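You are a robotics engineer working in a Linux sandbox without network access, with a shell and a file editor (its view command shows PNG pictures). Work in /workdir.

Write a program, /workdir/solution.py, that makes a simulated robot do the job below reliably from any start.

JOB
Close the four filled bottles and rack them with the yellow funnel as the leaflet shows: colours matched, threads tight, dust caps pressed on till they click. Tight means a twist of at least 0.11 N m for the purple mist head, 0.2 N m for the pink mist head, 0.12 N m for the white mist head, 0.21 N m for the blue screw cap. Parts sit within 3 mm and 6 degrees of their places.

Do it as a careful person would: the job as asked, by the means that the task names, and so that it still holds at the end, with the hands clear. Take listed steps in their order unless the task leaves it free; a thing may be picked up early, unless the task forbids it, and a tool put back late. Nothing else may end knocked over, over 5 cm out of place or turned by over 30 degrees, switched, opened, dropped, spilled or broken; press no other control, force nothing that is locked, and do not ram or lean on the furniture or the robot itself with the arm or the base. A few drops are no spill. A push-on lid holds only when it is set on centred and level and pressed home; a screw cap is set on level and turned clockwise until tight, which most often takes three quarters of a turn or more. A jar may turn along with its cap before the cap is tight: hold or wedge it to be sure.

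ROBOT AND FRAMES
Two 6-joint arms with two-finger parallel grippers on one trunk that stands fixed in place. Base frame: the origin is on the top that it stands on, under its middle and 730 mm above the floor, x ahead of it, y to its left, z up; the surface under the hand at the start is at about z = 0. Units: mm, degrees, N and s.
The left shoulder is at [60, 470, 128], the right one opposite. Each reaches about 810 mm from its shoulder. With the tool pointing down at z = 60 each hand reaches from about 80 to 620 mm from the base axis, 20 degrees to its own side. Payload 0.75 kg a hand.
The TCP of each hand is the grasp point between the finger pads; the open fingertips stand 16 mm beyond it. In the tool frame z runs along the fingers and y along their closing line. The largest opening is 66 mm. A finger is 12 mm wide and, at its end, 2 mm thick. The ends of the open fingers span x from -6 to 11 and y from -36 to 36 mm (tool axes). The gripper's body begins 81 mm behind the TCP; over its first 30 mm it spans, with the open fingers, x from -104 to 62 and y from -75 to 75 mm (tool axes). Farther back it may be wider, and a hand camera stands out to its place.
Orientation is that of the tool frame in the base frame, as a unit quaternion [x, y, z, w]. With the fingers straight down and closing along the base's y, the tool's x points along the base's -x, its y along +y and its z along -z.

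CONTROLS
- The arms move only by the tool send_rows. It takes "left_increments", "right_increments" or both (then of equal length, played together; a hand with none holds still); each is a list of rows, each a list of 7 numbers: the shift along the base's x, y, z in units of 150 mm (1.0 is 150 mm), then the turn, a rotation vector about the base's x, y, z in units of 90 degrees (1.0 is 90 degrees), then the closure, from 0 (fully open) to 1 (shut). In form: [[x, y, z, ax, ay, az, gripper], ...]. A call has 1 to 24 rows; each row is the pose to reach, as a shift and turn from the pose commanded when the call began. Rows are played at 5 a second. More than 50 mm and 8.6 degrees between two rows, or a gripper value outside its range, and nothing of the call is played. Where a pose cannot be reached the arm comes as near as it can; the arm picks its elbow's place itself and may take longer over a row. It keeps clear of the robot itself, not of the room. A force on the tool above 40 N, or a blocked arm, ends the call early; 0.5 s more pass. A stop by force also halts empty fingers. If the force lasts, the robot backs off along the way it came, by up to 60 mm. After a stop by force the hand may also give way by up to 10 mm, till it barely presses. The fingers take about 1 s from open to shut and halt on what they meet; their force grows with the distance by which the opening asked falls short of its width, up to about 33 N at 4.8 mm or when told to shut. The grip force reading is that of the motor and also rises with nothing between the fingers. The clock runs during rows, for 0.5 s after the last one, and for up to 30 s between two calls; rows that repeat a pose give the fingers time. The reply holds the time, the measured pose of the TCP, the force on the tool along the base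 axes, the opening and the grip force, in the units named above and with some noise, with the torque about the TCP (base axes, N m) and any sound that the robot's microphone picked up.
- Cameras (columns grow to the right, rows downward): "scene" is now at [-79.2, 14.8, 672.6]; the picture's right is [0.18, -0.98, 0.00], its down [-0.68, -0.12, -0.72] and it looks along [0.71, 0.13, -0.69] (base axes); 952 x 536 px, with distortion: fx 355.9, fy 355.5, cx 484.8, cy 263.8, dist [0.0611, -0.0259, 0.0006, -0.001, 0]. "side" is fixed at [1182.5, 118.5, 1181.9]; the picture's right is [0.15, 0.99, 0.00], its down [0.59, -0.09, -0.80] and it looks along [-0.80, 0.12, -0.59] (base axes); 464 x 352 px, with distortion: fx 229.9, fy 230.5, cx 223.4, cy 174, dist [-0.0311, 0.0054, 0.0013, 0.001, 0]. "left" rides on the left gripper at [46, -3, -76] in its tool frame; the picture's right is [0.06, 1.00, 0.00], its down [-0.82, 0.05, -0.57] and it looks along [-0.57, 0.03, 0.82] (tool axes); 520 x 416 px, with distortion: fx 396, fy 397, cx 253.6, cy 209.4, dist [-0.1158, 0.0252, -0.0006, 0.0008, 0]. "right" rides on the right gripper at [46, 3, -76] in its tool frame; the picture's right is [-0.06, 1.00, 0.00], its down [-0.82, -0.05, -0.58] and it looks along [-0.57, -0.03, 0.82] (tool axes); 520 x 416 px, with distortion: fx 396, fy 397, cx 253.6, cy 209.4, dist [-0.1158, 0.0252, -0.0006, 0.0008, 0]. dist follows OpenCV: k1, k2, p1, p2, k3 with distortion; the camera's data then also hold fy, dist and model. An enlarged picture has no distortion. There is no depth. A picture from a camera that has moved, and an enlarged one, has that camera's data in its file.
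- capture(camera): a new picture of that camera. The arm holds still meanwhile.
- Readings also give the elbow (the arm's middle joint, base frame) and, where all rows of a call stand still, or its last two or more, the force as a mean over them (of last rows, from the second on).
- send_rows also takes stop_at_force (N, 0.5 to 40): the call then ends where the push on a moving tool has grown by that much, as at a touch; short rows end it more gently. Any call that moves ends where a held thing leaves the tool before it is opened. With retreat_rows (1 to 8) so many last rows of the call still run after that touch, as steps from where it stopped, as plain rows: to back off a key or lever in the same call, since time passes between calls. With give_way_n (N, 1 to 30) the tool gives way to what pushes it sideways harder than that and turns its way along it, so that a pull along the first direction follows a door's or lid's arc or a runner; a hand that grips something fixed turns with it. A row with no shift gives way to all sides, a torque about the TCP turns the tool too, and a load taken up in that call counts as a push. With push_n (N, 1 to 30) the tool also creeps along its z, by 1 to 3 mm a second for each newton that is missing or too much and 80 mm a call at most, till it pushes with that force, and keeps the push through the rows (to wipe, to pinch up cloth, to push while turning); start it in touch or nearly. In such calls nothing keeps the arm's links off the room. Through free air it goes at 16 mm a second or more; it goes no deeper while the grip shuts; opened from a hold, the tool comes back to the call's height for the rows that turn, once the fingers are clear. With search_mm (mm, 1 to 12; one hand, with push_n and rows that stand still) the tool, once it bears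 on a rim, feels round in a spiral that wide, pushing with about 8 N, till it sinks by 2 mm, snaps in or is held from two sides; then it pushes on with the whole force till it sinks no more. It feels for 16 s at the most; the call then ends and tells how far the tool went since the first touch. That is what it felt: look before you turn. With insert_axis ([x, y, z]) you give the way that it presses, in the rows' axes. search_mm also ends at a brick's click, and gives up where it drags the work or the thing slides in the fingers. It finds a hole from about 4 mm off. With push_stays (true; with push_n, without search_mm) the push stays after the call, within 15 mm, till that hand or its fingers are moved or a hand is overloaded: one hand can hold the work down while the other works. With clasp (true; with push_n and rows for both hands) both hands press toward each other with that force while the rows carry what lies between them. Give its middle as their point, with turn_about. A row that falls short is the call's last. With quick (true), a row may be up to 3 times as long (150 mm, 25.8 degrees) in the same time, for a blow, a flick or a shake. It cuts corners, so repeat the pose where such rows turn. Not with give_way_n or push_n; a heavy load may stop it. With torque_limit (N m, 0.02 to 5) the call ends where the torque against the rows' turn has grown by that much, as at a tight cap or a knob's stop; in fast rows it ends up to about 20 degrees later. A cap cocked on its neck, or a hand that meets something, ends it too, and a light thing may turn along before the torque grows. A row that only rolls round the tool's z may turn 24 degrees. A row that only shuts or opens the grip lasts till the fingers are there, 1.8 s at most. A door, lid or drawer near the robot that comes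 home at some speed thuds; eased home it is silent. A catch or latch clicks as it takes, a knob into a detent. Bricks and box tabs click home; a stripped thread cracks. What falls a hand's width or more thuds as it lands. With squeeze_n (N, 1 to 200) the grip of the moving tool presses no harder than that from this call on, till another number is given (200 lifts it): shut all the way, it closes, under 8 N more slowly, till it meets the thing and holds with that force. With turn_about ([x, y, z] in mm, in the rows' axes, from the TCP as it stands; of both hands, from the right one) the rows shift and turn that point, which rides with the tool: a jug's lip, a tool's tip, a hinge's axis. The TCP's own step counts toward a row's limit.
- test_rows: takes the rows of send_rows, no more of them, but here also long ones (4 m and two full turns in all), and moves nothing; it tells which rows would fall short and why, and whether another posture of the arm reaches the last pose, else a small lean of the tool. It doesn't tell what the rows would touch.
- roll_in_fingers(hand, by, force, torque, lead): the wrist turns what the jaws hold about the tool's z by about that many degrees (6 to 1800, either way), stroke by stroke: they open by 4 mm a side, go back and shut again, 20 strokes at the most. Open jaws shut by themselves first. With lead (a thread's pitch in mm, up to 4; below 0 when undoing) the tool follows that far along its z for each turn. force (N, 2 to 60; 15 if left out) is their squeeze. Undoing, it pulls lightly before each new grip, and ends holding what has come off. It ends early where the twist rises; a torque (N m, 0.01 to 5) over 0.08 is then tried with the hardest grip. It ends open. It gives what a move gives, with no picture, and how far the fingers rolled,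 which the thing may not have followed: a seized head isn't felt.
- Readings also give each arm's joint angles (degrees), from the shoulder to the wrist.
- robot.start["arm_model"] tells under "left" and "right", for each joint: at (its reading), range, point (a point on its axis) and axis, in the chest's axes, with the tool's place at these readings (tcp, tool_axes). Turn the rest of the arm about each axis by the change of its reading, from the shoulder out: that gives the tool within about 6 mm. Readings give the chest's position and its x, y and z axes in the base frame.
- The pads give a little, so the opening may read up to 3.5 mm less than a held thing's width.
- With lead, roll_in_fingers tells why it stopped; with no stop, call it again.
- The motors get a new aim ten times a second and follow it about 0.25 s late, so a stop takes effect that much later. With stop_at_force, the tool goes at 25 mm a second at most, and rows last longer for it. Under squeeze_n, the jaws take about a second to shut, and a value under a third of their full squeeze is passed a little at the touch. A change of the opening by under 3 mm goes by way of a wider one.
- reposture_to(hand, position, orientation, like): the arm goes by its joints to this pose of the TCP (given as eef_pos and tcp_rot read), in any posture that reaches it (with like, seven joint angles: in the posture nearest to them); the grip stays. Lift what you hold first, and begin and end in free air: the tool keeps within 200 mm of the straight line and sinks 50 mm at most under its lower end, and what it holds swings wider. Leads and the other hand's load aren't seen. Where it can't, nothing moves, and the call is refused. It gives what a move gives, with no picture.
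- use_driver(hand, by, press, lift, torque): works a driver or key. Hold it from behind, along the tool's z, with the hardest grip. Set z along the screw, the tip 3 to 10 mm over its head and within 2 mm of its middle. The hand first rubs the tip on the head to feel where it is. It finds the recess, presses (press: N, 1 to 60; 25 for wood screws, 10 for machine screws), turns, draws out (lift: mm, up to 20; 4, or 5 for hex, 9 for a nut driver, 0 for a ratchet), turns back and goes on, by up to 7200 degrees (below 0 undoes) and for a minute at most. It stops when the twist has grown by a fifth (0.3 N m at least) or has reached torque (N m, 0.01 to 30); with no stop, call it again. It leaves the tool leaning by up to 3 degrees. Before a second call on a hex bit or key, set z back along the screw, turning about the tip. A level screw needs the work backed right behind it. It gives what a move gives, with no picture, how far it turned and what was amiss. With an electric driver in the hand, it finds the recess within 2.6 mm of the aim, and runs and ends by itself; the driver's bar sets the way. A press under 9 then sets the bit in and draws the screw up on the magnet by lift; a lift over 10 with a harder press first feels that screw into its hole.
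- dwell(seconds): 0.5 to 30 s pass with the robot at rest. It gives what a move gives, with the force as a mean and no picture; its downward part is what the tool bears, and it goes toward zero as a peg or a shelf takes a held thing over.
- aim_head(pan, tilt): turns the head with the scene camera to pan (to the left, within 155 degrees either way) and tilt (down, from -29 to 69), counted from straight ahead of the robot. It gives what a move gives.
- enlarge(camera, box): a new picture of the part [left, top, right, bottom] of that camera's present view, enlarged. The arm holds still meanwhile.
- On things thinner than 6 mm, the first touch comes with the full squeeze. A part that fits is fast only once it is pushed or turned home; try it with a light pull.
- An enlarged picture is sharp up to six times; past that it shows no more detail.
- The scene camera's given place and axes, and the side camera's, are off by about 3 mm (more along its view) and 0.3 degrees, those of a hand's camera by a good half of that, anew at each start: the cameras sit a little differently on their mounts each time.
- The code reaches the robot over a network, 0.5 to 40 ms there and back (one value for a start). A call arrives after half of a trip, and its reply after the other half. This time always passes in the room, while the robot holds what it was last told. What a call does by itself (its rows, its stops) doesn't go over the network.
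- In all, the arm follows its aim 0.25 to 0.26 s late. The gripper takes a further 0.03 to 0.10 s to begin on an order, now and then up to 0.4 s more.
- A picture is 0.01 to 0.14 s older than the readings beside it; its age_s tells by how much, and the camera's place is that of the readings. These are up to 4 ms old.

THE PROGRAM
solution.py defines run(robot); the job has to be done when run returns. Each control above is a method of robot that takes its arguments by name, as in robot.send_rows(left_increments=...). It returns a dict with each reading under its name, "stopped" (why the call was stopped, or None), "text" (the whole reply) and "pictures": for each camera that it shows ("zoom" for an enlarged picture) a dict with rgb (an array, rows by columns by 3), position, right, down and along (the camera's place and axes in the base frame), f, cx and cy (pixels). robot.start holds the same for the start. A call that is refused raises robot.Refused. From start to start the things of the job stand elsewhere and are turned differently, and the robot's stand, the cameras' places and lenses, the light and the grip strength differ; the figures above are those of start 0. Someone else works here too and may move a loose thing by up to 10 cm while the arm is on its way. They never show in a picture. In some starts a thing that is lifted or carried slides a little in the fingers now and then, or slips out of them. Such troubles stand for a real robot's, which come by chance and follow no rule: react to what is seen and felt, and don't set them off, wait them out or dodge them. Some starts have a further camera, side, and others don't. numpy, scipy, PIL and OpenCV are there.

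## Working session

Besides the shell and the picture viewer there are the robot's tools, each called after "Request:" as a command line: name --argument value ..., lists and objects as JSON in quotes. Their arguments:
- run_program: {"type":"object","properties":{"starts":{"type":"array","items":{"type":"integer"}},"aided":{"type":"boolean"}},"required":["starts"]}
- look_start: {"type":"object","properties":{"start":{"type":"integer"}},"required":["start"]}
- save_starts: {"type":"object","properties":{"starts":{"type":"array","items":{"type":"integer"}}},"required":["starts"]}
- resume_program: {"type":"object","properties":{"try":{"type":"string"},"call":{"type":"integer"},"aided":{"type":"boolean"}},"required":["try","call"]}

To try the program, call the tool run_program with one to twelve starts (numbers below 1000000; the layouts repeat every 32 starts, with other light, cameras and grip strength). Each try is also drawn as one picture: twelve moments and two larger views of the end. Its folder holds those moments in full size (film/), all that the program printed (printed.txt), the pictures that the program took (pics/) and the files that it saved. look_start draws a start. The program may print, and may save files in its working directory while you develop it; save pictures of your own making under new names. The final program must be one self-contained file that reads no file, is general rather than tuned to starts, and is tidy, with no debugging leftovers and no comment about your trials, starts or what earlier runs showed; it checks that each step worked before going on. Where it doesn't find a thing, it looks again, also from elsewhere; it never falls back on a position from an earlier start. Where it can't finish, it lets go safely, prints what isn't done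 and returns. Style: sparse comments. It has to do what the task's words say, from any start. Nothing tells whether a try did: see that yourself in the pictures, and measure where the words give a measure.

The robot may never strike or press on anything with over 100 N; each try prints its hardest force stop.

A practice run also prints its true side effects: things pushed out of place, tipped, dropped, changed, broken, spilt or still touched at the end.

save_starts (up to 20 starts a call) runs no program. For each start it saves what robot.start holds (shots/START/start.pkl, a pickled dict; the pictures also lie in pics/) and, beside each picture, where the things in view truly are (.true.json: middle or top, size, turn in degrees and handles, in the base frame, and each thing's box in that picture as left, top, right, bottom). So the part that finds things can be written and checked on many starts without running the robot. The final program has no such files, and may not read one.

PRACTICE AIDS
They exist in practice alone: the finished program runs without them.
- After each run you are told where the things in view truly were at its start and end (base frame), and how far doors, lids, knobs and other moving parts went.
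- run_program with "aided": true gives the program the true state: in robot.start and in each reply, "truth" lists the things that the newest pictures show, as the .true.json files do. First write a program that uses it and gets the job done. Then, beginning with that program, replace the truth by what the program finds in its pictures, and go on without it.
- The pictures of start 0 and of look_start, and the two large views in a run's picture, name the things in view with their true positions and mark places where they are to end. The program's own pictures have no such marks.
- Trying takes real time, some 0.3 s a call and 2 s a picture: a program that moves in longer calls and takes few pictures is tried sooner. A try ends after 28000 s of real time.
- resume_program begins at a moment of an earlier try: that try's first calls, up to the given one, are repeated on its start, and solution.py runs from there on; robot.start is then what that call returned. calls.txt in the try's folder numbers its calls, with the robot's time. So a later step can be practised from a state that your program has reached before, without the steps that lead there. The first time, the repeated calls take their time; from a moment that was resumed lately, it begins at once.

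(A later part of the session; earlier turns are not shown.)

```bash
cd /workdir && cat src/45_find.py
```

```text
# ---------------------------------------------------------------- finding the parts

Fit = collections.namedtuple("Fit", "part paint edges seen")
GRID = vec(*itertools.product(range(100, 620, 4), range(-620, 460, 4), [0]))
# Where a part's foot goes, how far above that it is free, the part that it sits on, and its axis there.
Seat = collections.namedtuple("Seat", "p rise host axis", defaults=(0, None, UP))
HANGING = {HEAD: 22, FUNNEL: 68}
SINK = {HEAD: 4.5, SCREW_CAP: 4.5, DUST_CAP: 6}
NECK = 7.5
SURE, LIKELY = 0.45, 0.2


def edge_places(view, part, u, du, paint, reach):
    """Where (mm outward) the picture has an edge near each point of a contour, and how clear it is."""
    pixels = np.median(norm(du))
    reach = max(reach, 1.5 / pixels)
    count = min(int(reach * pixels / 0.6), 20) + 3
    steps = np.arange(-count, count + 1) * reach / (count - 3)
    U = u[:, None] + du[:, None] * steps[:, None]
    aside = du[:, None, ::-1] * (1, -1) * max(0.7, 1.5 / pixels)
    rgb = sample(view.soft, np.array([U - aside, U, U + aside])).mean(0)
    level = np.nan_to_num(rgb, nan=255).mean((1, 2))[:, None] + 20
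    slope = norm(rgb[:, 3:-1] - rgb[:, 1:-3]) / level
    alike = sample(view.paint(part.colour), U, 0)[np.arange(len(u)), :, paint]
    favour = 0.3 + np.maximum(alike[:, :-4] - alike[:, 4:], 0)
    offset, height = peak(slope, steps[2:-2], reach * 0.8, 0.4, favour)
    return offset, ramp(height, 0.03, 0.1) * view.sees(u + du * offset[:, None])


def quality(fit):
    return fit.edges * (1 + fit.paint)


def looseness(shift, turn_by, R=np.eye(3)):
    """Information about a pose that is known to these millimetres and degrees along the axes R."""
    R = np.kron(np.eye(2), R)
    return R @ np.diag(np.r_[shift, rad(turn_by)] ** -2.0) @ R.T


def backed(X, eye, part, things):
    """Which points lie in line with a known thing of the part's colour."""
    far = X + (X - eye) * np.clip((X[..., 2:] - 9) / (eye[2] - X[..., 2:]), 0, 1)
    over = np.zeros(X.shape[:-1], bool)
    for thing in things:
        loose = isinstance(thing, Part)
        if loose and thing.colour == part.colour or part.colour == "white" and not (loose and thing.shape in PLAIN_SHAPES):
            over |= thing.hides(far, eye, 0.5)
    return over


def roundness(cap, view, end):
    """How much better the outline of a lying cap fits a rounded than a sharp rim at one end."""
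    radius, height, size = cap.shape.radius, cap.shape.height * (end > 0), view.scale(cap.p)
    slopes = np.gradient(cv2.GaussianBlur(view.soft, (0, 0), 0.7), axis=(0, 1))
    edges = np.sqrt(norm(np.concatenate(slopes, -1))).astype("f4")
    around = about(2, np.linspace(0, 2 * np.pi, 120))[:, :, 0] @ frame(cap.axis).T
    side = unit(np.cross(cap.axis, view.p - cap.p)) * (radius - 0.5)
    total = 0
    for rounding, sign in (1.5, 1), (0, -1):
        rings = [(rounding * (1 - np.cos(a)), rounding * (1 - np.sin(a))) for a in rad(range(0, 91, 15))] + [(0, 9)]
        u = view.pixel(np.concatenate([around * (radius - r) + cap.at(height - end * z) for r, z in rings]))
        drawn = cv2.polylines(np.zeros(edges.shape, "u1"), [cv2.convexHull((u * 16).astype("i4"))], True, 255, 1, cv2.LINE_AA, 4)
        drawn = cv2.GaussianBlur(drawn.astype("f4"), (0, 0), 0.8)
        for corner in view.pixel(cap.at(height - end * 0.5) + np.array([side, -side])).clip(0, view.size - 1):
            patches = [cv2.getRectSubPix(image, (int(size * width),) * 2, tuple(corner))
                       for image, width in ((edges, 4.8), (drawn, 3))]
            total += sign * cv2.matchTemplate(*patches, cv2.TM_CCOEFF_NORMED).max()
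    return total


def hollowness(cap, view, end):
    """How plainly an inner rim shows at one end of a cap."""
    around = about(2, np.linspace(0, 2 * np.pi, 40))[:, :, 0] @ frame(cap.axis).T * cap.shape.radius
    rings = cap.at(cap.shape.height * (end > 0)) + around * np.linspace(0.55, 0.92, 7)[:, None, None]
    tones = sample(view.tones, view.pixel(rings), 0)
    return np.median(norm(tones[2:] - tones[:-2]).max(0))


class Finder(Looker):
    def seat(self, part):
        """Where the leaflet has the part; None if what it goes on is not ready."""
        if part.shape in SINK:
            name, height, rise = {DUST_CAP: (part.colour + " mist head", 92, 13), SCREW_CAP: ("refill bottle", -NECK, NECK),
                                  HEAD: (part.colour + "-banded bottle", -72 - NECK, 72 + NECK)}[part.shape]
            host = self.parts[name]
            return Seat(host.at(height % host.shape.height), rise, host) if host in self.done else None
        floor = 10 if part.shape is FUNNEL else 8
        return Seat(self.rack.point(4, RACK_HOLES[part.colour][0], floor), 32 - floor)

    def home(self, part):
        """Where the part's foot is when it has been made fast."""
        return self.seat(part).p - UP * SINK.get(part.shape, 0)

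    def align(self):
        """The parts that are done are where the rack has them."""
        for part in self.wanted:
            if part in self.done:
                part.p, part.axis = self.home(part), UP

    def stand_holes(self, part):
        height = HANGING.get(part.shape)
        return [Seat(self.board.point(40, y, height), 94 - height) for y in STAND_HOLES if height]

    def berths(self, part):
        """The seats in which a part is sunk in something else."""
        seat = self.seat(part) if part.name in dict(WANTED) else None
        sinks = {0, SINK.get(part.shape, 0)} if seat else ()
        return self.stand_holes(part) + [seat._replace(p=seat.p - UP * sink, rise=seat.rise + sink) for sink in sinks]

    def berth(self, part):
        near = [seat for seat in self.berths(part) if norm(seat.p - part.p) < 8 and part.axis[2] > 0.97]
        return min(near, key=lambda seat: norm(seat.p - part.p), default=None)

    def neighbours(self, part):
        return self.fixtures + [self.leaflet] + [other for other in self.placed() if other.name != part.name]

    def sights(self, part, views, spread=0.0):
        """The views that show some of a part, each with the known things in line with it."""
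        centre, size = part.at(part.shape.height / 2), part.shape.height / 2 + part.shape.radius + spread
        probes = part.middle() + BALL[::3] * part.shape.radius
        return [(view, [thing for thing in self.neighbours(part) if thing.hides(2 * centre - view.p, view.p, size)])
                for view in views if view.sees(view.pixel(probes)).any()]

    def outline_in(self, sight, part, p, axis, which=slice(None)):
        view, things = sight
        X, across, weight, paint = part.shape.contour(p, axis, view.p, which)
        u = view.pixel(X)
        weight = weight * view.sees(u)
        live = weight > 0
        for thing in things:
            weight[live] *= ~thing.hides(X[live], view.p, 1.0 if isinstance(thing, Part) else -1.0)
        return X, across, u, view.pixel(X + across) - u, weight, paint

    def paint_score(self, part, p, axis, sights, reach, most=200):
        """How well the part's colours end at its contour, for many poses at once; and how much of it is seen."""
        which = np.flatnonzero(part.shape.marks[:, 7])
        which = which[::-(-len(which) // most)]
        paints = np.unique(part.shape.marks[which, 7])
        got = seen = np.zeros(p.shape[:-1] + paints.shape)
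        for view, things in sights:
            X, _, u, du, weight, paint = self.outline_in((view, things), part, p, axis, which)
            both = np.array([u - du * (reach + 1.7 * (paint == LIQUID)[..., None]), u + du * reach])
            inside, outside = np.take_along_axis(sample(view.paint(part.colour), both, 0), paint[None, ..., None], -1)[..., 0]
            if part.colour == "white":
                outside = outside * ramp(np.abs(np.subtract(*sample(view.tones, both, 0)[..., 0])), 0.4, 0.1)
            contrast = np.where(backed(X, view.p, part, things) & (paint == OWN), inside * 0.3, inside - outside * 0.8)
            weight = weight[..., None] * (paint[..., None] == paints) / len(which) * 2
            got, seen = got + (weight * contrast[..., None]).sum(-2), seen + weight.sum(-2)
        score = np.maximum(got / (seen + 0.2 / len(paints)), 0.02).prod(-1) ** (1 / len(paints))
        return score * (1 if part.shape.opaque else 1.3), seen.sum(-1)

    def refine(self, part, sights, prior, pivot, reaches=(3, 2, 1.2, 0.8)):
        """Fits a part's contour to the edges in the pictures; the prior is about its point at height 'pivot'."""
        centre, axis, moved = part.at(pivot), part.axis, np.zeros(6)
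        share = 0.0
        for reach in reaches:
            rows = []
            for sight in sights:
                X, across, u, du, weight, paint = self.outline_in(sight, part, centre - axis * pivot, axis)
                k = weight > 0.25
                if k.sum() > 5:
                    offset, clear = edge_places(sight[0], part, u[k], du[k], paint[k], reach)
                    noise = np.hypot(0.35, 0.7 / norm(du[k]))
                    rows.append(np.c_[offset, noise, weight[k], clear, across[k], np.cross(X[k] - centre, across[k])])
            if not rows:
                break
            rows = np.concatenate(rows)
            offset, noise, weight, clear = rows[:, :4].T
            step, _, miss = robust_step(rows[:, 4:], offset, np.maximum(reach / 2, noise), prior, -moved,
                                        noise * 2 / np.sqrt(weight * clear + 1e-9))
            centre, axis, moved = centre + step[:3], turn(step[3:]) @ axis, moved + step
            share = np.sum(weight * clear * (np.abs(miss) < noise)) / weight.sum()
        part = part.moved(centre - axis * pivot, axis)
        paint, seen = self.paint_score(part, part.p, part.axis, sights, 1.8)
        return Fit(part, float(paint), share, float(seen))

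    def floor(self, shape, X):
        on_mat = (np.abs(self.board.own(X)[..., :2]) < (75, 220)).all(-1)
        on_rack = (np.abs(self.rack.own(X)[..., :2]) < (36, 161)).all(-1) & (shape in PLAIN_SHAPES)
        return 8.0 * on_mat + 32.0 * on_rack

    def resting(self, shape, middle, axis):
        """The feet of parts that rest with their middles over these points."""
        p = middle - axis * shape.middle
        skin = p[..., None, :] + shape.skin @ flip(frame(axis))
        return p - UP * (skin[..., 2] - self.floor(shape, skin)).min(-1)[..., None]

    def refit(self, part, sights, reaches=(3, 2, 1.2, 0.8)):
        """Refines the pose of a part that stands, lies or leans."""
        tilt = angle_between(part.axis, UP)
        prior = (looseness((6, 6, 0.5), (0.15, 0.15, 1)) if tilt < 3 or tilt > 177 else
                 looseness((6, 6, 1), (2, 2, 20)) if abs(tilt - 90) < 3 else looseness((6, 6, 2), (10, 10, 20)))
        return self.refine(part, sights, prior, part.shape.middle, reaches)

    def relocate(self, part, view):
        """The best fit for a part within some millimetres of where it is thought to be."""
        sights = self.sights(part, [view], 10)
        shifts = [vec(x, y, 0) for x in range(-8, 9, 4) for y in range(-8, 9, 4) if x * x + y * y < 90]
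        fits = [self.refit(part.moved(part.p + shift, part.axis), sights) for shift in shifts]
        return max(fits, key=lambda fit: quality(fit) - 0.01 * norm(fit.part.middle() - part.middle()))

    def pose_near(self, part, spot, views):
        """The best pose in which a part may rest near a spot."""
        shape, fits = part.shape, []
        sights = self.sights(part.moved(spot - UP * shape.middle, UP), views, 15)
        for tilt in shape.tilts:
            free = 0 < tilt < 180
            count = 150 if free else 50
            poses = np.c_[self.random.normal(spot[:2], 1 + shape.radius / 4, (count, 2)),
                          np.full(count, rad(tilt)), self.random.uniform(-np.pi, np.pi, count)]
            for reach, least in (4, 0.12), (3, 0.2), (2, 0.25), (1.5, 0.25):
                axis = (about(2, poses[:, 3]) @ about(1, poses[:, 2]))[..., 2]
                p = self.resting(shape, poses[:, :3] * (1, 1, 0), axis)
                score = self.paint_score(part, p, axis, sights, reach, 50)[0]
                best = np.argsort(-score)[:6]
                if score[best[0]] < least:
                    break
                jitter = vec(0.6, 0.6, 0.02 * (free and tilt != 90), 0.06) * reach
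                poses = np.r_[poses[best], self.random.normal(poses[best], jitter, (count // 12, 6, 4)).reshape(-1, 4)]
            else:
                fits.append(self.refit(part.moved(p[best[0]], axis[best[0]]), sights))
                if tilt == 0 and fits[0].paint > 0.6 and fits[0].edges > 0.75:
                    break
        return max(fits, key=self.merit, default=None)

    def merit(self, fit):
        part = fit.part
        skin = part.p + part.shape.skin @ frame(part.axis).T
        inside = 0 if self.berth(part) else min(thing.distance(skin).min() for thing in self.neighbours(part))
        upright = angle_between(part.axis, UP) < 3
        return fit.paint * fit.edges * ramp(inside, -5, -2.5) * (1 if upright else 0.9)

    def spots(self, part, views, cells, count, paint=OWN):
        """Places where blobs of the part's colour, or of its liquid, line up in the pictures."""
        shape = part.shape
        height = shape.middle if shape.opaque or paint == LIQUID else np.mean(shape.marks[shape.marks[:, 7] == OWN, 1])
        X = cells + UP * (self.floor(shape, cells) + (height if shape.tilts[0] == 0 else 10))[:, None]
        got, seen = np.zeros(len(X)), np.zeros(len(X))
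        for view in views:
            maps = view.paint(part.colour)
            if part.colour == "white":
                maps = maps * ramp(view.tones[..., :1], -0.7, 0.5)
            _, maps, liquid = cv2.split(cv2.resize(maps, None, fx=0.25, fy=0.25, interpolation=cv2.INTER_AREA))
            if paint == LIQUID:
                maps = np.maximum(liquid, maps * cv2.GaussianBlur(liquid, (0, 0), 3) * 2.5)
            u = view.pixel(X)
            k = np.flatnonzero(view.sees(u))
            k = k[~self.hidden(X[k], view.p)]
            k = k[~backed(X[k], view.p, part, self.neighbours(part) if paint == OWN else [])]
            if len(k):
                size = np.median(view.scale(X[k])) * shape.marks[:, 0].max() / 4
                blob = cv2.GaussianBlur(maps, (0, 0), size * 0.5) - cv2.GaussianBlur(maps, (0, 0), size * 1.6)
                got[k] += sample(blob, (u[k] - 1.5) / 4, 0)
                seen[k] += 1
        score = got / (seen + 0.7)
        score[score < 0.05] = -np.inf
        return X[best_apart(score, X, shape.marks[:, 0].max() + 8, count)]

    def taken(self, part):
        return any(norm(other.middle() - part.middle()) < 8 for other in self.placed())

    def candidates(self, part, views, cells):
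        for seat in self.berths(part):
            seated = part.moved(seat.p, UP)
            if norm(cells[:, :2] - seat.p[:2]).min() < 10 and not self.taken(seated):
                yield self.refit(seated, self.sights(seated, views))
        yield None
        for paint in [OWN] if part.shape.opaque else [LIQUID, OWN]:
            for spot in self.spots(part, views, cells, 6, paint):
                yield self.pose_near(part, spot, views)

    def search(self, parts, views, cells=GRID):
        """Gives the parts that show in the pictures their poses, the clearest first."""
        for enough in SURE, LIKELY:
            fits = []
            for part in (part for part in parts if part.p is None):
                best = 0
                for fit in self.candidates(part, views, cells):
                    if fit:
                        fits.append((self.merit(fit), part, fit.part))
                        best = max(best, fits[-1][0])
                    if best > SURE or best > LIKELY and part.shape is HEAD and not fit:
                        break
            for merit, part, found in sorted(fits, key=lambda fit: -fit[0]):
                if part.p is None and merit > LIKELY * 0.7 and not self.taken(found):
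                    fit = self.refit(found, self.sights(found, views), (1.2, 0.8))
                    if self.merit(fit) > (LIKELY if self.berth(found) else enough):
                        part.p, part.axis, part.merit = fit.part.p, fit.part.axis, self.merit(fit)

    def nearer_arm(self, X):
        return min(self.arms, key=lambda arm: norm(arm.shoulder - X) + 40 * (arm is self.left))

    def look_at(self, target, distance, way=UP, arm=None):
        arm = arm or self.nearer_arm(target)
        self.park(self.other(arm))
        self.vantage(arm, target, distance, way)
        return self.look(arm)

    def overviews(self):
        middle = (self.rack.p + self.board.p) / 2
        return [self.overview(middle + (50, y, 40), 800) for y in (-170, 260)]

    def looks_at(self, *arguments):
        """A list with the view, or an empty one where no hand gets there."""
        try:
            return [self.look_at(*arguments)]
        except Trouble:
            return []

    def round_of_looks(self, spread=0.0):
        for arm, x, y, way in ((self.right, -70, -60, (-0.15, -0.25, 1)), (self.right, -70, -240, (0.25, 0, 1)),
                               (self.right, 90, -110, (0.1, -0.6, 1)), (self.right, 100, -150, (0.05, 0, 1)),
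                               (self.right, 100, 70, (0, -0.2, 1)), (self.left, -60, 160, (0, 0.3, 1)),
                               (self.left, 20, 280, (0.2, 0.1, 1)), (self.left, 90, 160, (-0.1, 0.1, 1))):
            aside = self.random.normal(0, spread, 3) * (1, 1, 0)
            yield self.looks_at(self.board.point(x, y, 0), 360, way + aside, arm)

    def survey(self):
        for arm in self.arms:
            self.fold(arm)
        self.find_fixtures()
        views = sum(self.round_of_looks(), self.overviews())
        self.search(self.parts.values(), views)
        for part in self.wanted:
            if part.p is None or part.merit < 0.3 and not self.berth(part):
                self.find(part, views)

    def find(self, part, views=()):
        """Looks for a part, first where it was, then from the head, then from everywhere, and last from nearby."""
        views, last, part.ends_known = list(views), part.p, False

        def looks():
            if last is not None:
                yield self.looks_at(last * (1, 1, 0), 330)
            for spread in 0.3 * bool(last is None), 0.45:
                for arm in self.arms:
                    self.park(arm)
                yield self.overviews()
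                yield from self.round_of_looks(spread)

        for new in looks():
            views += new
            part.p = None
            self.search([part], views)
            if part.p is not None and part.merit < SURE:
                views += self.looks_at(part.middle(), 240, unit(self.nearer_arm(part.p).shoulder - part.p) * 0.3 + UP)
                part.p = None
                self.search([part], views)
            if part.p is not None:
                return
        raise Trouble("the %s was not found" % part.name)

    def follow_rack(self, view):
        rack, before = self.rack, self.rack.pose
        racked = [(part, rack.own(part.p)) for part in self.placed() if self.seated(part)]

        def fit():
            X = rack.edges[:, 0]
            shown = np.mean(view.sees(view.pixel(X)) & ~self.hidden(X, view.p))
            return fit_fixtures(view, [rack], (5, 3, 2, 2), 0.01, lambda X: self.hidden(X, view.p))[0], shown

        share, shown = fit()
        if shown > 0.35 and share < 0.3 * shown:
            self.find_fixture(self.scene_view(), rack, np.arange(-112, 113, 8) + before[0])
            share, shown = fit()
        if share < max(0.2, 0.4 * shown) or norm((rack.pose - before) * (1, 1, 150)) < 0.5:
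            rack.place(before)
        for part, own in racked:
            part.p = rack.point(*own)

    def seated(self, part):
        """Whether the part is on the seat that the leaflet gives it."""
        berth = self.berth(part)
        return bool(berth) and abs(self.rack.own(berth.p)[0]) < 20 and all(part is not arm.held for arm in self.arms)

    def glance(self):
        """Checks from the head whether the rack or a loose part has moved."""
        view = self.overview((self.rack.p + self.board.p) / 2 + (20, 0, 30), 800)
        self.follow_rack(view)
        for part in self.placed():
            if self.berth(part) or any(part is arm.held for arm in self.arms):
                continue
            fit = self.refit(part, self.sights(part, [view]), (2, 1))
            if fit.seen > 0.7 and fit.paint < 0.15:
                old = part.p, part.axis
                part.p = None
                self.search([part], [view], GRID[norm(GRID - old[0] * (1, 1, 0)) < 140])
                if part.p is None:
                    part.p, part.axis = old
                else:
                    part.ends_known = False

    def confirm(self, part, view):
        """Checks in a view that a part is where it is thought to be, and corrects that."""
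        fit = self.relocate(part, view)
        if quality(fit) < 0.55:
            raise Lost("the %s is not where it should be" % part.name)
        part.p, part.axis = fit.part.p, fit.part.axis

    def tell_ends(self, cap):
        """Looks at a cap from nearby, and turns its axis round if that points to the open end.
        A dust cap is see-through, so its ends only differ from the side."""
        by_outline = cap.shape is DUST_CAP
        ways = {end: unit(cap.axis * end + UP * 1.1) for end in (1, -1)}
        end = max(ways, key=lambda end: cap.axis[2] * end - self.hidden(cap.middle() + cap.axis * end * 8,
                                                                         cap.middle() + ways[end] * 240, [cap]))
        view = self.look_at(cap.middle(), 240, unit(UP - cap.axis * cap.axis[2]) if by_outline else ways[end])
        self.confirm(cap, view)
        view = self.zoom(self.nearer_arm(cap.middle()), view, cap.middle(), 52)
        seen = self.refit(cap, self.sights(cap, [view]), (1.5, 1, 0.6, 0.4)).part
        self.dbg = (roundness(seen, view, 1), roundness(seen, view, -1), hollowness(seen, view, end), end)  # DEV
        if (roundness(seen, view, 1) < roundness(seen, view, -1) if by_outline else
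                (hollowness(seen, view, end) > 0.3) == (end > 0)):
            cap.p, cap.axis = cap.at(cap.shape.height), -cap.axis
        cap.ends_known = True
```

```bash
cd /workdir && ls runs | tail -12; for s in 129 76; do echo == $s; awk '/PICK yellow/{f=1} f{print; n++} n>24{exit}' runs/027_start$s/out.txt | cut -c1-200; done
```

```text
026_start76
026_start95
027_start111
027_start129
027_start135
027_start136
027_start137
027_start138
027_start151
027_start155
027_start76
027_start95
== 129
190|305 PICK yellow funnel [458 -221 -0] [0.0 0.0 1.0] right tilt 10 low 48.0 skew 0 cost 18 w802
195|312   fit v57 0.77*0.76 moved [-1.1 -0.8 -0.1] e[-0 -1 -0] t0/0
201|321   shut gap 49.9 F[4 3 0]
203|323   grip v58 0.70*0.71 gap 50.1 dmid [0.4 0.1 -0.4] daxis 1.1 e[-0 -0 0] t1/0
208|330   grip v60 0.71*0.71 gap 50.1 dmid [0.0 0.1 0.9] daxis 0.2 e[0 -1 0] t0/1
214|338   lower from [-0.7 0.7 26.8] to [3.0 3.5 18.7] F [2 2 14]
216|345   lower from [3.4 1.2 13.6] to [2.0 0.5 -0.4] F [2 1 2]
217|345   grip v61 0.44*0.29 gap 42.1 dmid [0.0 0.0 0.0] daxis 0.0 e[12 1 -21] t1/24
221|348   fit v63 0.14*0.30 moved [0.6 -2.7 0.0] e[2 -15 -7] t0/70
221|348 RECOVER the yellow funnel is not where it should be
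222|351  find yellow funnel merit 0.36 v63
226|356  found yellow funnel 0.24 e[-0 -1 2] t70/70 v65
226|356 RECOVER no hand can take the yellow funnel
226|356 RECOVER no hand can take the yellow funnel
226|356 RECOVER no hand can take the yellow funnel
226|356 RECOVER no hand can take the yellow funnel
226|356 RECOVER no hand can take the yellow funnel
226|356 EXC Trouble('the yellow funnel could not be put in place') trace:2214 work:2073 persist:2054
== 76
251|437 PICK yellow funnel [462 -261 -0] [0.0 0.0 1.0] right tilt 10 low 48.0 skew 0 cost 17 w1006
256|448   fit v76 0.77*0.73 moved [0.3 0.3 0.0] e[1 -0 -0] t0/0
262|457   shut gap 48.7 F[-4 -2 1]
264|459   grip v77 0.69*0.56 gap 48.5 dmid [0.7 0.3 -0.3] daxis 1.1 e[1 1 -0] t1/0
269|466   grip v79 0.71*0.85 gap 48.5 dmid [0.5 0.2 0.4] daxis 0.2 e[1 -1 -0] t0/1
275|474   lower from [-0.6 0.3 25.6] to [2.5 2.0 19.7] F [-3 -5 9]
277|480   lower from [1.8 1.3 15.0] to [4.8 2.1 6.9] F [1 -2 9]
278|480   grip v80 0.45*0.36 gap 44.3 dmid [0.0 0.0 0.0] daxis 0.0 e[8 -1 -15] t1/13
283|485   fit v82 0.02*0.32 moved [2.3 0.4 0.0] e[-73 108 6] t0/171
283|485 RECOVER the yellow funnel is not where it should be
284|488  find yellow funnel merit 0.50 v82
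289|494  found yellow funnel 0.46 e[7 -4 -10] t81/171 v85
289|494 PICK yellow funnel [318 -362 19] [-0.7 0.7 0.2] right tilt -50 low 48.0 skew 0 cost 30 w1115
292|501   fit v87 0.34*0.28 moved [1.5 -7.4 0.4] e[8 -12 -10] t81/171
292|501 RECOVER the yellow funnel is not where it should be
293|504  find yellow funnel merit 0.46 v87
295|506  found yellow funnel 0.68 e[1 4 4] t180/171 v88
295|506 RECOVER no hand can take the yellow funnel
295|506 RECOVER no hand can take the yellow funnel
295|506 RECOVER no hand can take the yellow funnel
295|506 RECOVER no hand can take the yellow funnel
295|506 EXC Trouble('the yellow funnel could not be put in place') trace:2214 work:2073 persist:2054
```

```bash
cd /workdir && for d in runs/02[3-7]_*; do echo == $d; awk '/PICK yellow/{f=1} /DONE yellow/{exit} f&&/lower from|RECOVER|grip v/{print}' $d/out.txt | cut -c1-130 | head -12; done 2>&1 | head -230
```

```text
== runs/023_start0
145|240   grip v42 0.69*0.88 gap 50.7 dmid [-0.4 -0.4 0.2] daxis 0.3 e[1 0 -0] t0/0
149|243   grip v44 0.71*0.96 ALT(1.41) gap 50.7 dmid [-1.0 0.3 2.3] daxis 4.8 e[0 3 -3] t5/0
155|252   lower from [-0.1 0.1 25.5] to [0.8 1.6 17.9] F [-0 0 6]
157|253   grip v45 0.70*0.93 gap 50.7 dmid [0.2 0.0 0.1] daxis 0.2 e[1 3 -4] t0/5
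161|259 RECOVER Lost: the yellow funnel has slipped out of the fingers
== runs/023_start1
230|442   grip v70 0.74*1.00 gap 50.9 dmid [-1.1 0.0 0.5] daxis 0.1 e[1 0 -1] t0/0
235|460   grip v72 0.72*0.96 ALT(1.39) gap 50.1 dmid [-2.3 0.0 1.5] daxis 33.1 e[0 14 1] t33/0
242|470   lower from [0.8 1.8 27.1] to [-0.2 -1.5 -0.1] F [-2 -3 -1]
246|473 RECOVER Lost: the yellow funnel is not where it should be
== runs/023_start10
205|375   grip v63 0.74*0.86 ALT(1.32) gap 50.8 dmid [-3.3 0.0 5.1] daxis 9.7 e[-6 -1 -5] t9/0
215|389   lower from [1.0 1.3 36.8] to [0.0 0.1 1.0] F [5 2 -0]
217|392 RECOVER Trouble: the yellow funnel slid in the fingers
229|408   grip v66 0.79*0.93 ALT(1.45) gap 50.7 dmid [-1.0 -0.2 -0.7] daxis 30.0 e[-13 -1 -2] t28/0
229|408 RECOVER Trouble: no clear way for the right hand
233|441   grip v68 0.74*0.96 ALT(1.46) gap 50.7 dmid [1.1 0.4 -3.0] daxis 5.8 e[-14 -1 -5] t6/28
240|451   lower from [0.4 0.7 29.7] to [-1.0 0.4 1.6] F [-1 -0 -0]
247|464 RECOVER Lost: the yellow funnel is not where it should be
== runs/023_start11
158|290   grip v47 0.73*0.96 ALT(1.01) gap 50.6 dmid [-3.4 -0.2 4.8] daxis 10.4 e[-1 5 -5] t11/1
162|293   grip v49 0.74*0.89 gap 50.6 dmid [-0.1 0.3 0.2] daxis 0.2 e[-1 5 -6] t0/10
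169|303   lower from [0.0 -0.6 25.5] to [2.1 -0.7 2.7] F [1 0 6]
174|307 RECOVER Lost: the yellow funnel is not where it should be
== runs/023_start12
208|374   grip v57 0.69*0.97 ALT(1.38) gap 49.3 dmid [-3.3 -0.2 5.8] daxis 3.7 e[5 -0 -6] t3/1
218|388   lower from [-1.5 -0.5 29.8] to [-0.3 0.9 1.3] F [-5 -3 -2]
220|391 RECOVER Trouble: the yellow funnel slid in the fingers
230|404   grip v60 0.68*0.89 gap 49.3 dmid [-0.3 -0.7 -0.1] daxis 0.2 e[3 -0 -3] t3/1
235|412   grip v62 0.68*0.82 gap 49.2 dmid [-0.1 0.2 0.6] daxis 0.4 e[1 3 -3] t1/3
242|423   lower from [0.4 0.1 25.5] to [-1.4 3.0 1.1] F [2 4 6]
247|427 RECOVER Lost: the yellow funnel is not where it should be
== runs/023_start14
== runs/023_start19
310|748   grip v84 0.75*0.82 ALT(1.07) gap 50.5 dmid [-4.0 0.0 5.8] daxis 13.3 e[-1 7 -6] t13/0
320|760   lower from [-0.1 0.0 32.2] to [-0.3 0.2 0.5] F [2 1 0]
322|763 RECOVER Trouble: the yellow funnel slid in the fingers
332|778   grip v87 0.65*0.82 ALT(0.70) gap 47.7 dmid [-0.7 -0.1 -2.8] daxis 7.9 e[6 1 -6] t11/8
336|782   grip v89 0.66*0.77 gap 47.6 dmid [0.0 -0.1 0.1] daxis 0.2 e[4 4 -7] t0/12
340|788   lower from [-0.2 0.0 25.3] to [1.4 1.6 0.7] F [1 2 3]
344|791 RECOVER Lost: the yellow funnel is not where it should be
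347|796 RECOVER Trouble: no hand can take the yellow funnel
347|796 RECOVER Trouble: no hand can take the yellow funnel
== runs/023_start31
205|402   grip v62 0.70*0.88 ALT(1.30) gap 50.5 dmid [-1.7 0.1 3.0] daxis 5.5 e[-3 1 -3] t6/0
209|422   grip v64 0.70*0.86 gap 50.5 dmid [-0.3 0.0 0.2] daxis 0.0 e[0 3 -3] t0/5
216|431 RECOVER Lost: the yellow funnel has slipped out of the fingers
== runs/023_start4
153|257   grip v41 0.73*0.93 ALT(1.38) gap 50.6 dmid [-2.0 0.0 2.5] daxis 5.8 e[-4 0 -3] t6/0
157|273   grip v43 0.72*0.89 gap 50.6 dmid [-0.4 0.0 0.1] daxis 0.0 e[0 3 -4] t0/6
160|277   lower from [-0.7 -0.3 25.5] to [0.7 1.5 17.5] F [-1 2 6]
162|279   grip v44 0.72*0.82 gap 50.6 dmid [-0.2 -0.1 -0.1] daxis 0.1 e[1 4 -5] t0/7
168|287   lower from [-0.2 0.3 25.5] to [-0.1 -0.1 -0.9] F [0 -1 1]
172|290 RECOVER Lost: the yellow funnel is not where it should be
== runs/023_start6
191|303   grip v61 0.72*0.93 ALT(1.31) gap 50.1 dmid [-3.1 0.1 4.9] daxis 9.3 e[3 4 -5] t9/0
195|307   grip v63 0.70*0.85 gap 50.1 dmid [0.0 0.2 -0.3] daxis 0.0 e[-0 5 -6] t0/10
202|316 RECOVER Lost: the yellow funnel has slipped out of the fingers
== runs/023_start8
224|387   grip v68 0.67*1.00 gap 51.3 dmid [-0.7 0.5 0.3] daxis 0.3 e[-1 -1 -1] t0/1
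228|402   grip v70 0.68*0.96 ALT(0.93) gap 49.1 dmid [-4.9 -0.2 5.0] daxis 4.6 e[-2 4 -4] t4/3
232|408   lower from [-0.1 -0.5 25.3] to [0.2 1.1 -0.4] F [0 1 4]
237|412 RECOVER Lost: the yellow funnel is not where it should be
== runs/024_start64
145|232   grip v41 0.69*0.70 gap 50.0 dmid [-0.6 -0.1 -0.1] daxis 0.1 e[-0 0 -0] t0/0
149|236   grip v43 0.63*0.64 gap 50.0 dmid [0.0 0.3 0.2] daxis 0.2 e[-0 -1 -0] t0/1
155|245   lower from [0.2 0.4 25.1] to [-0.4 0.1 -0.2] F [-1 -1 -0]
156|245   grip v44 0.61*0.70 gap 50.0 dmid [0.1 -0.2 0.1] daxis 0.8 e[-0 -0 -0] t1/1
172|265   grip v49 0.46*0.96 gap 19.3 dmid [-0.3 0.0 0.2] daxis 0.1 e[0 1 -0] t0/0
176|269   grip v51 0.49*0.81 gap 19.3 dmid [-0.1 0.0 0.1] daxis 0.1 e[-1 1 -1] t0/0
180|275   grip v52 0.32*0.92 gap 19.3 dmid [0.0 0.0 0.1] daxis 0.0 e[-0 1 -1] t0/0
184|281   lower from [0.0 0.3 10.6] to [0.2 0.6 5.8] F [0 1 4]
186|282   grip v53 0.29*0.75 gap 19.3 dmid [0.0 -0.3 0.4] daxis 0.8 e[1 0 -2] t0/3
192|291   lower from [-0.1 0.6 11.4] to [0.1 0.1 0.7] F [1 2 1]
240|360   grip v58 0.53*0.84 gap 19.1 dmid [-0.5 0.1 -0.2] daxis 0.1 e[0 0 -1] t0/0
244|363   grip v60 0.52*0.86 gap 19.1 dmid [0.0 0.0 0.1] daxis 0.1 e[0 -0 -0] t0/0
== runs/024_start66
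145|214   grip v41 0.71*0.77 gap 50.1 dmid [-0.3 0.3 0.6] daxis 0.1 e[0 0 -1] t0/1
149|216   grip v43 0.70*0.65 gap 50.1 dmid [-0.4 0.0 0.2] daxis 1.3 e[0 -0 -1] t1/0
155|224   lower from [-0.2 0.8 25.2] to [-0.7 -0.5 0.5] F [-1 0 1]
156|224   grip v44 0.70*0.69 gap 50.1 dmid [-0.2 -0.4 0.2] daxis 0.2 e[1 1 -1] t0/1
170|242   grip v49 0.48*0.85 gap 19.4 dmid [-0.1 0.1 0.1] daxis 0.3 e[1 -0 -0] t0/0
174|245   grip v51 0.48*0.84 gap 19.4 dmid [0.0 0.0 0.0] daxis 0.0 e[1 0 0] t0/0
177|249   grip v52 0.28*0.92 gap 19.4 dmid [0.0 0.0 0.0] daxis 0.1 e[0 -0 -1] t0/0
181|255   lower from [-0.1 -0.1 10.7] to [0.5 2.2 6.2] F [3 6 11]
183|256   grip v53 0.31*0.92 gap 19.4 dmid [-0.1 0.0 0.2] daxis 0.5 e[0 1 -1] t1/2
185|260   lower from [-0.1 0.7 11.1] to [0.3 -0.4 -0.8] F [-0 -3 1]
230|333   grip v58 0.52*0.89 gap 19.2 dmid [0.0 0.1 0.1] daxis 0.2 e[0 -0 -0] t0/1
234|337   grip v60 0.51*0.89 gap 19.2 dmid [0.1 -0.1 0.0] daxis 0.1 e[0 -0 0] t0/0
== runs/024_start68
140|222   grip v41 0.70*0.72 gap 50.0 dmid [-0.7 0.3 0.0] daxis 0.4 e[1 -0 -1] t0/1
144|227   grip v43 0.69*0.70 gap 50.0 dmid [-0.1 0.1 0.0] daxis 0.2 e[0 -1 -0] t1/1
148|233   lower from [0.0 -0.4 25.8] to [0.2 0.0 0.6] F [-0 -1 0]
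149|233   grip v44 0.69*0.65 gap 50.0 dmid [-0.1 -0.1 0.3] daxis 0.2 e[-0 -0 0] t0/1
162|250   grip v49 0.52*0.91 gap 19.8 dmid [-0.4 -0.2 0.2] daxis 0.0 e[0 0 -0] t0/0
166|253   grip v51 0.51*0.90 gap 19.8 dmid [-0.1 0.0 0.1] daxis 0.2 e[1 0 -0] t0/0
169|257   grip v52 0.31*0.86 gap 19.8 dmid [0.1 0.0 -0.1] daxis 0.1 e[1 -0 -1] t0/0
172|262   lower from [-0.2 0.1 11.1] to [1.3 0.8 6.6] F [1 3 11]
174|264   grip v53 0.28*0.74 gap 19.8 dmid [0.0 -0.3 -0.1] daxis 0.2 e[1 -0 -1] t0/2
180|272   lower from [0.0 -0.6 11.4] to [0.3 0.2 -1.0] F [2 6 7]
236|356   grip v58 0.53*0.87 gap 19.7 dmid [0.2 -0.2 0.1] daxis 0.3 e[-1 0 -0] t0/1
240|360   grip v60 0.53*0.91 gap 19.7 dmid [0.1 0.0 0.1] daxis 0.1 e[-0 -0 0] t0/1
== runs/024_start69
198|307   grip v58 0.69*0.72 gap 48.8 dmid [-0.2 0.2 0.3] daxis 0.2 e[-0 -0 -1] t0/0
203|313   grip v60 0.69*0.67 gap 48.8 dmid [0.2 0.1 -0.4] daxis 0.4 e[0 -0 -0] t1/0
209|322   lower from [0.5 -0.5 25.2] to [0.7 0.5 -0.1] F [-1 -0 2]
210|322   grip v61 0.69*0.72 gap 48.8 dmid [0.0 0.0 0.0] daxis 0.3 e[-0 -1 -0] t0/0
225|341   grip v66 0.51*0.87 gap 19.7 dmid [-0.1 -0.3 0.4] daxis 0.2 e[1 0 -1] t0/0
229|345   grip v68 0.49*0.90 gap 19.7 dmid [-0.2 0.1 0.3] daxis 0.1 e[1 0 -0] t1/1
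232|350   grip v69 0.27*0.85 gap 19.7 dmid [0.0 0.0 0.1] daxis 0.1 e[0 1 0] t0/0
238|358   lower from [-0.1 0.6 10.9] to [2.5 2.1 6.5] F [-2 0 9]
240|360   grip v70 0.28*0.72 gap 19.6 dmid [-0.3 -0.4 -0.6] daxis 0.6 e[2 1 -1] t1/3
246|368   lower from [0.5 1.3 13.1] to [0.6 0.5 -0.5] F [2 3 3]
298|451   grip v75 0.53*0.76 gap 19.0 dmid [0.0 -0.3 -0.1] daxis 0.1 e[-0 -0 -0] t0/1
302|455   grip v77 0.53*0.81 gap 19.0 dmid [0.1 -0.1 0.0] daxis 0.1 e[0 -1 -0] t0/1
== runs/024_start75
144|228   grip v41 0.71*0.73 gap 49.9 dmid [-0.3 -0.2 0.2] daxis 0.8 e[1 -1 -1] t1/2
148|231   grip v43 0.70*0.62 gap 49.9 dmid [0.0 0.0 0.1] daxis 0.2 e[1 -0 0] t0/2
153|239   lower from [0.4 -0.4 25.3] to [-0.3 0.8 -0.2] F [1 -1 -1]
154|239   grip v44 0.70*0.70 gap 49.9 dmid [0.1 0.1 -0.4] daxis 0.2 e[1 -0 0] t0/3
170|258   grip v49 0.56*0.96 gap 19.5 dmid [0.0 0.1 0.4] daxis 0.2 e[1 -0 -0] t0/0
174|262   grip v51 0.56*0.81 gap 19.5 dmid [0.2 0.0 -0.2] daxis 0.1 e[1 0 -0] t0/0
177|266   grip v52 0.38*0.74 gap 19.5 dmid [-0.2 -0.1 0.3] daxis 0.1 e[0 -1 -0] t0/0
180|271   lower from [0.4 -0.2 11.0] to [1.7 2.7 7.0] F [3 5 10]
182|273   grip v53 0.38*0.61 gap 19.5 dmid [-0.3 0.2 0.3] daxis 0.2 e[-0 0 -1] t0/2
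188|281   lower from [0.5 0.0 11.0] to [0.3 2.0 5.3] F [-0 0 7]
190|283   grip v54 0.42*0.68 ALT(0.52) gap 19.5 dmid [-1.4 0.4 3.5] daxis 4.7 e[2 -1 -5] t5/7
196|291   lower from [0.6 1.4 11.0] to [1.7 0.8 2.0] F [1 -0 7]
== runs/024_start76
== runs/024_start78
282|482   grip v85 0.70*0.79 gap 49.5 dmid [0.1 0.2 -0.1] daxis 0.4 e[0 1 1] t1/0
286|486   grip v87 0.69*0.73 gap 49.5 dmid [-0.5 -0.1 0.0] daxis 1.6 e[-0 1 2] t1/1
291|494   lower from [-0.2 -0.8 25.5] to [-0.4 0.2 1.1] F [3 3 6]
292|494   grip v88 0.70*0.77 gap 49.3 dmid [-0.1 -0.3 0.2] daxis 1.3 e[0 1 1] t1/1
308|514   grip v93 0.53*0.95 gap 19.7 dmid [0.2 0.0 0.1] daxis 0.1 e[0 -1 -0] t0/1
312|518   grip v95 0.49*0.87 gap 19.0 dmid [0.1 -0.1 -0.1] daxis 0.0 e[1 -0 -0] t0/0
315|523   grip v96 0.30*0.84 gap 19.0 dmid [0.0 0.0 0.2] daxis 0.0 e[0 -1 0] t0/0
320|531   lower from [0.3 0.2 11.3] to [-0.2 0.0 0.0] F [1 1 1]
360|594   grip v101 0.53*0.85 gap 19.0 dmid [-0.3 -0.2 -0.2] daxis 0.1 e[-1 -1 -0] t0/1
364|597   grip v103 0.51*0.86 gap 19.0 dmid [0.2 0.1 0.0] daxis 0.1 e[0 -1 -0] t1/1
369|605   grip v104 0.30*0.77 gap 19.0 dmid [0.0 0.0 0.0] daxis 0.1 e[-0 -1 -0] t1/0
371|608   lower from [0.0 0.1 11.0] to [0.2 0.0 0.3] F [1 2 -1]
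== runs/024_start82
211|330   grip v63 0.70*0.77 gap 49.9 dmid [0.0 0.3 -0.4] daxis 0.3 e[-1 -0 0] t0/0
215|334   grip v65 0.69*0.64 gap 49.9 dmid [-0.6 0.1 -0.2] daxis 1.4 e[-0 1 1] t1/1
220|341   lower from [0.2 -0.3 25.6] to [0.0 0.3 0.9] F [-3 -3 1]
221|341   grip v66 0.69*0.71 gap 49.9 dmid [-0.2 -0.1 0.0] daxis 0.7 e[-1 0 1] t1/2
236|363   grip v71 0.54*0.94 gap 19.7 dmid [-0.5 0.1 0.4] daxis 0.1 e[0 -0 -1] t0/0
240|366   grip v73 0.54*0.88 gap 19.7 dmid [-0.1 0.0 0.2] daxis 0.2 e[0 0 -1] t0/0
244|372   grip v74 0.35*0.88 gap 19.7 dmid [-0.1 0.0 0.2] daxis 0.0 e[-0 1 -1] t0/0
247|376   lower from [-0.3 -0.3 10.9] to [-0.3 0.2 -1.1] F [0 0 -1]
290|441   grip v79 0.53*0.89 gap 19.4 dmid [-0.3 0.1 0.2] daxis 0.3 e[-0 -0 -1] t0/0
294|444   grip v81 0.52*0.85 gap 19.4 dmid [-0.1 0.1 0.4] daxis 0.1 e[-1 0 -1] t0/0
297|449   grip v82 0.33*0.79 gap 19.4 dmid [-0.1 0.0 0.2] daxis 0.0 e[-0 1 -1] t0/1
299|452   lower from [0.4 0.0 11.1] to [1.5 3.3 5.9] F [-0 2 11]
== runs/024_start83
260|418   grip v79 0.69*0.66 gap 48.9 dmid [0.4 0.1 -0.3] daxis 0.4 e[-0 -0 -1] t1/0
264|420   grip v81 0.69*0.75 gap 48.9 dmid [0.1 0.0 -0.2] daxis 0.1 e[0 -0 -1] t0/1
269|427   lower from [-0.3 0.4 25.6] to [0.1 0.1 0.0] F [-0 -0 0]
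270|427   grip v82 0.69*0.74 gap 48.9 dmid [-0.2 0.2 -0.1] daxis 0.5 e[-0 0 -1] t0/0
284|445   grip v87 0.49*0.93 gap 19.2 dmid [-0.2 0.1 0.1] daxis 0.0 e[-0 -0 0] t0/0
288|448   grip v89 0.47*0.91 gap 19.2 dmid [0.0 0.0 0.1] daxis 0.1 e[0 -0 0] t0/0
292|454   grip v90 0.29*0.85 gap 19.2 dmid [0.0 0.0 -0.2] daxis 0.1 e[0 1 0] t0/0
295|458   lower from [-0.1 0.0 10.9] to [-0.5 0.2 -0.1] F [-2 -3 -2]
335|518   grip v95 0.49*0.93 gap 19.2 dmid [0.0 0.1 0.0] daxis 0.2 e[1 -1 0] t0/0
339|521   grip v97 0.49*0.86 gap 19.2 dmid [0.1 -0.1 0.0] daxis 0.1 e[1 0 0] t0/1
343|527   grip v98 0.30*0.92 gap 19.2 dmid [0.0 0.0 -0.1] daxis 0.1 e[0 0 0] t0/0
346|532   lower from [-0.4 -0.1 10.7] to [-0.5 -0.4 0.4] F [-0 -2 0]
== runs/024_start95
== runs/025_start109
== runs/025_start111
== runs/025_start112
== runs/025_start96
== runs/025_start98
== runs/026_start111
== runs/026_start129
== runs/026_start131
140|343   grip v42 0.69*0.77 gap 48.7 dmid [-0.3 0.1 -1.0] daxis 0.4 e[-1 -0 -0] t0/0
144|352   grip v44 0.69*0.60 gap 48.7 dmid [-0.5 -0.4 0.9] daxis 1.2 e[-0 -1 0] t1/0
151|370   lower from [-0.7 -0.6 25.3] to [-0.8 0.1 0.3] F [2 1 -0]
152|370   grip v45 0.69*0.59 gap 48.5 dmid [-0.1 -0.3 0.1] daxis 0.5 e[0 -1 0] t1/1
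== runs/026_start134
297|739   grip v73 0.71*0.77 gap 49.1 dmid [0.6 0.0 -0.3] daxis 0.2 e[-1 -1 -1] t0/0
301|745   grip v75 0.71*0.66 gap 49.1 dmid [-0.4 0.0 0.0] daxis 1.1 e[-0 -1 -1] t1/0
308|762   lower from [0.3 -0.9 25.3] to [1.2 0.1 0.2] F [3 3 2]
309|762   grip v76 0.71*0.64 gap 49.1 dmid [-0.3 -0.2 0.1] daxis 0.8 e[0 -0 -1] t1/1
== runs/026_start135
== runs/026_start136
== runs/026_start137
== runs/026_start138
== runs/026_start141
== runs/026_start150
147|379   grip v42 0.71*0.65 gap 49.1 dmid [-0.3 0.0 0.0] daxis 0.3 e[-0 -1 -1] t0/1
152|393   grip v44 0.71*0.67 gap 49.1 dmid [-0.1 -0.2 0.2] daxis 0.2 e[0 -1 -0] t0/0
159|412   lower from [-0.5 0.2 25.1] to [0.2 0.7 -0.7] F [2 2 5]
160|412   grip v45 0.67*0.69 gap 49.1 dmid [-0.3 0.1 0.9] daxis 0.5 e[0 1 -1] t1/2
== runs/026_start76
== runs/026_start95
== runs/027_start111
150|248   grip v42 0.69*0.63 gap 48.3 dmid [-0.6 0.0 0.2] daxis 1.0 e[-0 0 -0] t1/0
155|254   grip v44 0.53*0.76 gap 48.3 dmid [-0.1 0.0 0.2] daxis 0.3 e[0 1 -1] t0/1
161|262   lower from [-1.1 1.5 25.1] to [-0.6 1.0 13.3] F [-2 -0 -0]
162|264   lower from [-0.6 1.0 13.3] to [0.8 1.0 0.0] F [-1 -3 10]
163|264   grip v45 0.52*0.67 gap 48.3 dmid [0.1 0.1 -0.1] daxis 0.1 e[-0 1 -0] t0/1
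== runs/027_start129
203|323   grip v58 0.70*0.71 gap 50.1 dmid [0.4 0.1 -0.4] daxis 1.1 e[-0 -0 0] t1/0
208|330   grip v60 0.71*0.71 gap 50.1 dmid [0.0 0.1 0.9] daxis 0.2 e[0 -1 0] t0/1
214|338   lower from [-0.7 0.7 26.8] to [3.0 3.5 18.7] F [2 2 14]
216|345   lower from [3.4 1.2 13.6] to [2.0 0.5 -0.4] F [2 1 2]
217|345   grip v61 0.44*0.29 gap 42.1 dmid [0.0 0.0 0.0] daxis 0.0 e[12 1 -21] t1/24
221|348 RECOVER the yellow funnel is not where it should be
226|356 RECOVER no hand can take the yellow funnel
226|356 RECOVER no hand can take the yellow funnel
226|356 RECOVER no hand can take the yellow funnel
226|356 RECOVER no hand can take the yellow funnel
226|356 RECOVER no hand can take the yellow funnel
== runs/027_start135
191|326   grip v58 0.70*0.73 gap 48.3 dmid [-0.3 -0.4 -0.8] daxis 0.3 e[-0 1 1] t1/1
195|332   grip v60 0.69*0.56 gap 48.3 dmid [-0.5 -0.1 1.0] daxis 1.0 e[1 -0 0] t1/1
201|340   lower from [0.3 -0.3 25.8] to [1.0 -0.2 12.6] F [1 -0 -0]
202|341   lower from [1.0 -0.2 12.6] to [0.2 0.4 0.1] F [1 2 6]
203|341   grip v61 0.69*0.59 gap 48.3 dmid [0.0 -0.3 0.4] daxis 1.1 e[1 -0 -0] t1/1
== runs/027_start136
194|319   grip v58 0.70*0.78 gap 49.9 dmid [-0.6 0.4 0.1] daxis 0.3 e[-0 -1 -1] t0/0
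198|325   grip v60 0.70*0.74 gap 49.8 dmid [0.0 0.0 -0.2] daxis 0.1 e[-1 -1 -1] t0/0
204|334   lower from [0.1 0.1 25.0] to [0.4 0.3 13.3] F [1 1 -1]
205|335   lower from [0.4 0.3 13.3] to [0.4 0.5 -0.2] F [2 2 7]
206|335   grip v61 0.70*0.78 gap 49.8 dmid [0.1 0.0 0.1] daxis 1.1 e[-1 -0 -0] t1/1
== runs/027_start137
```

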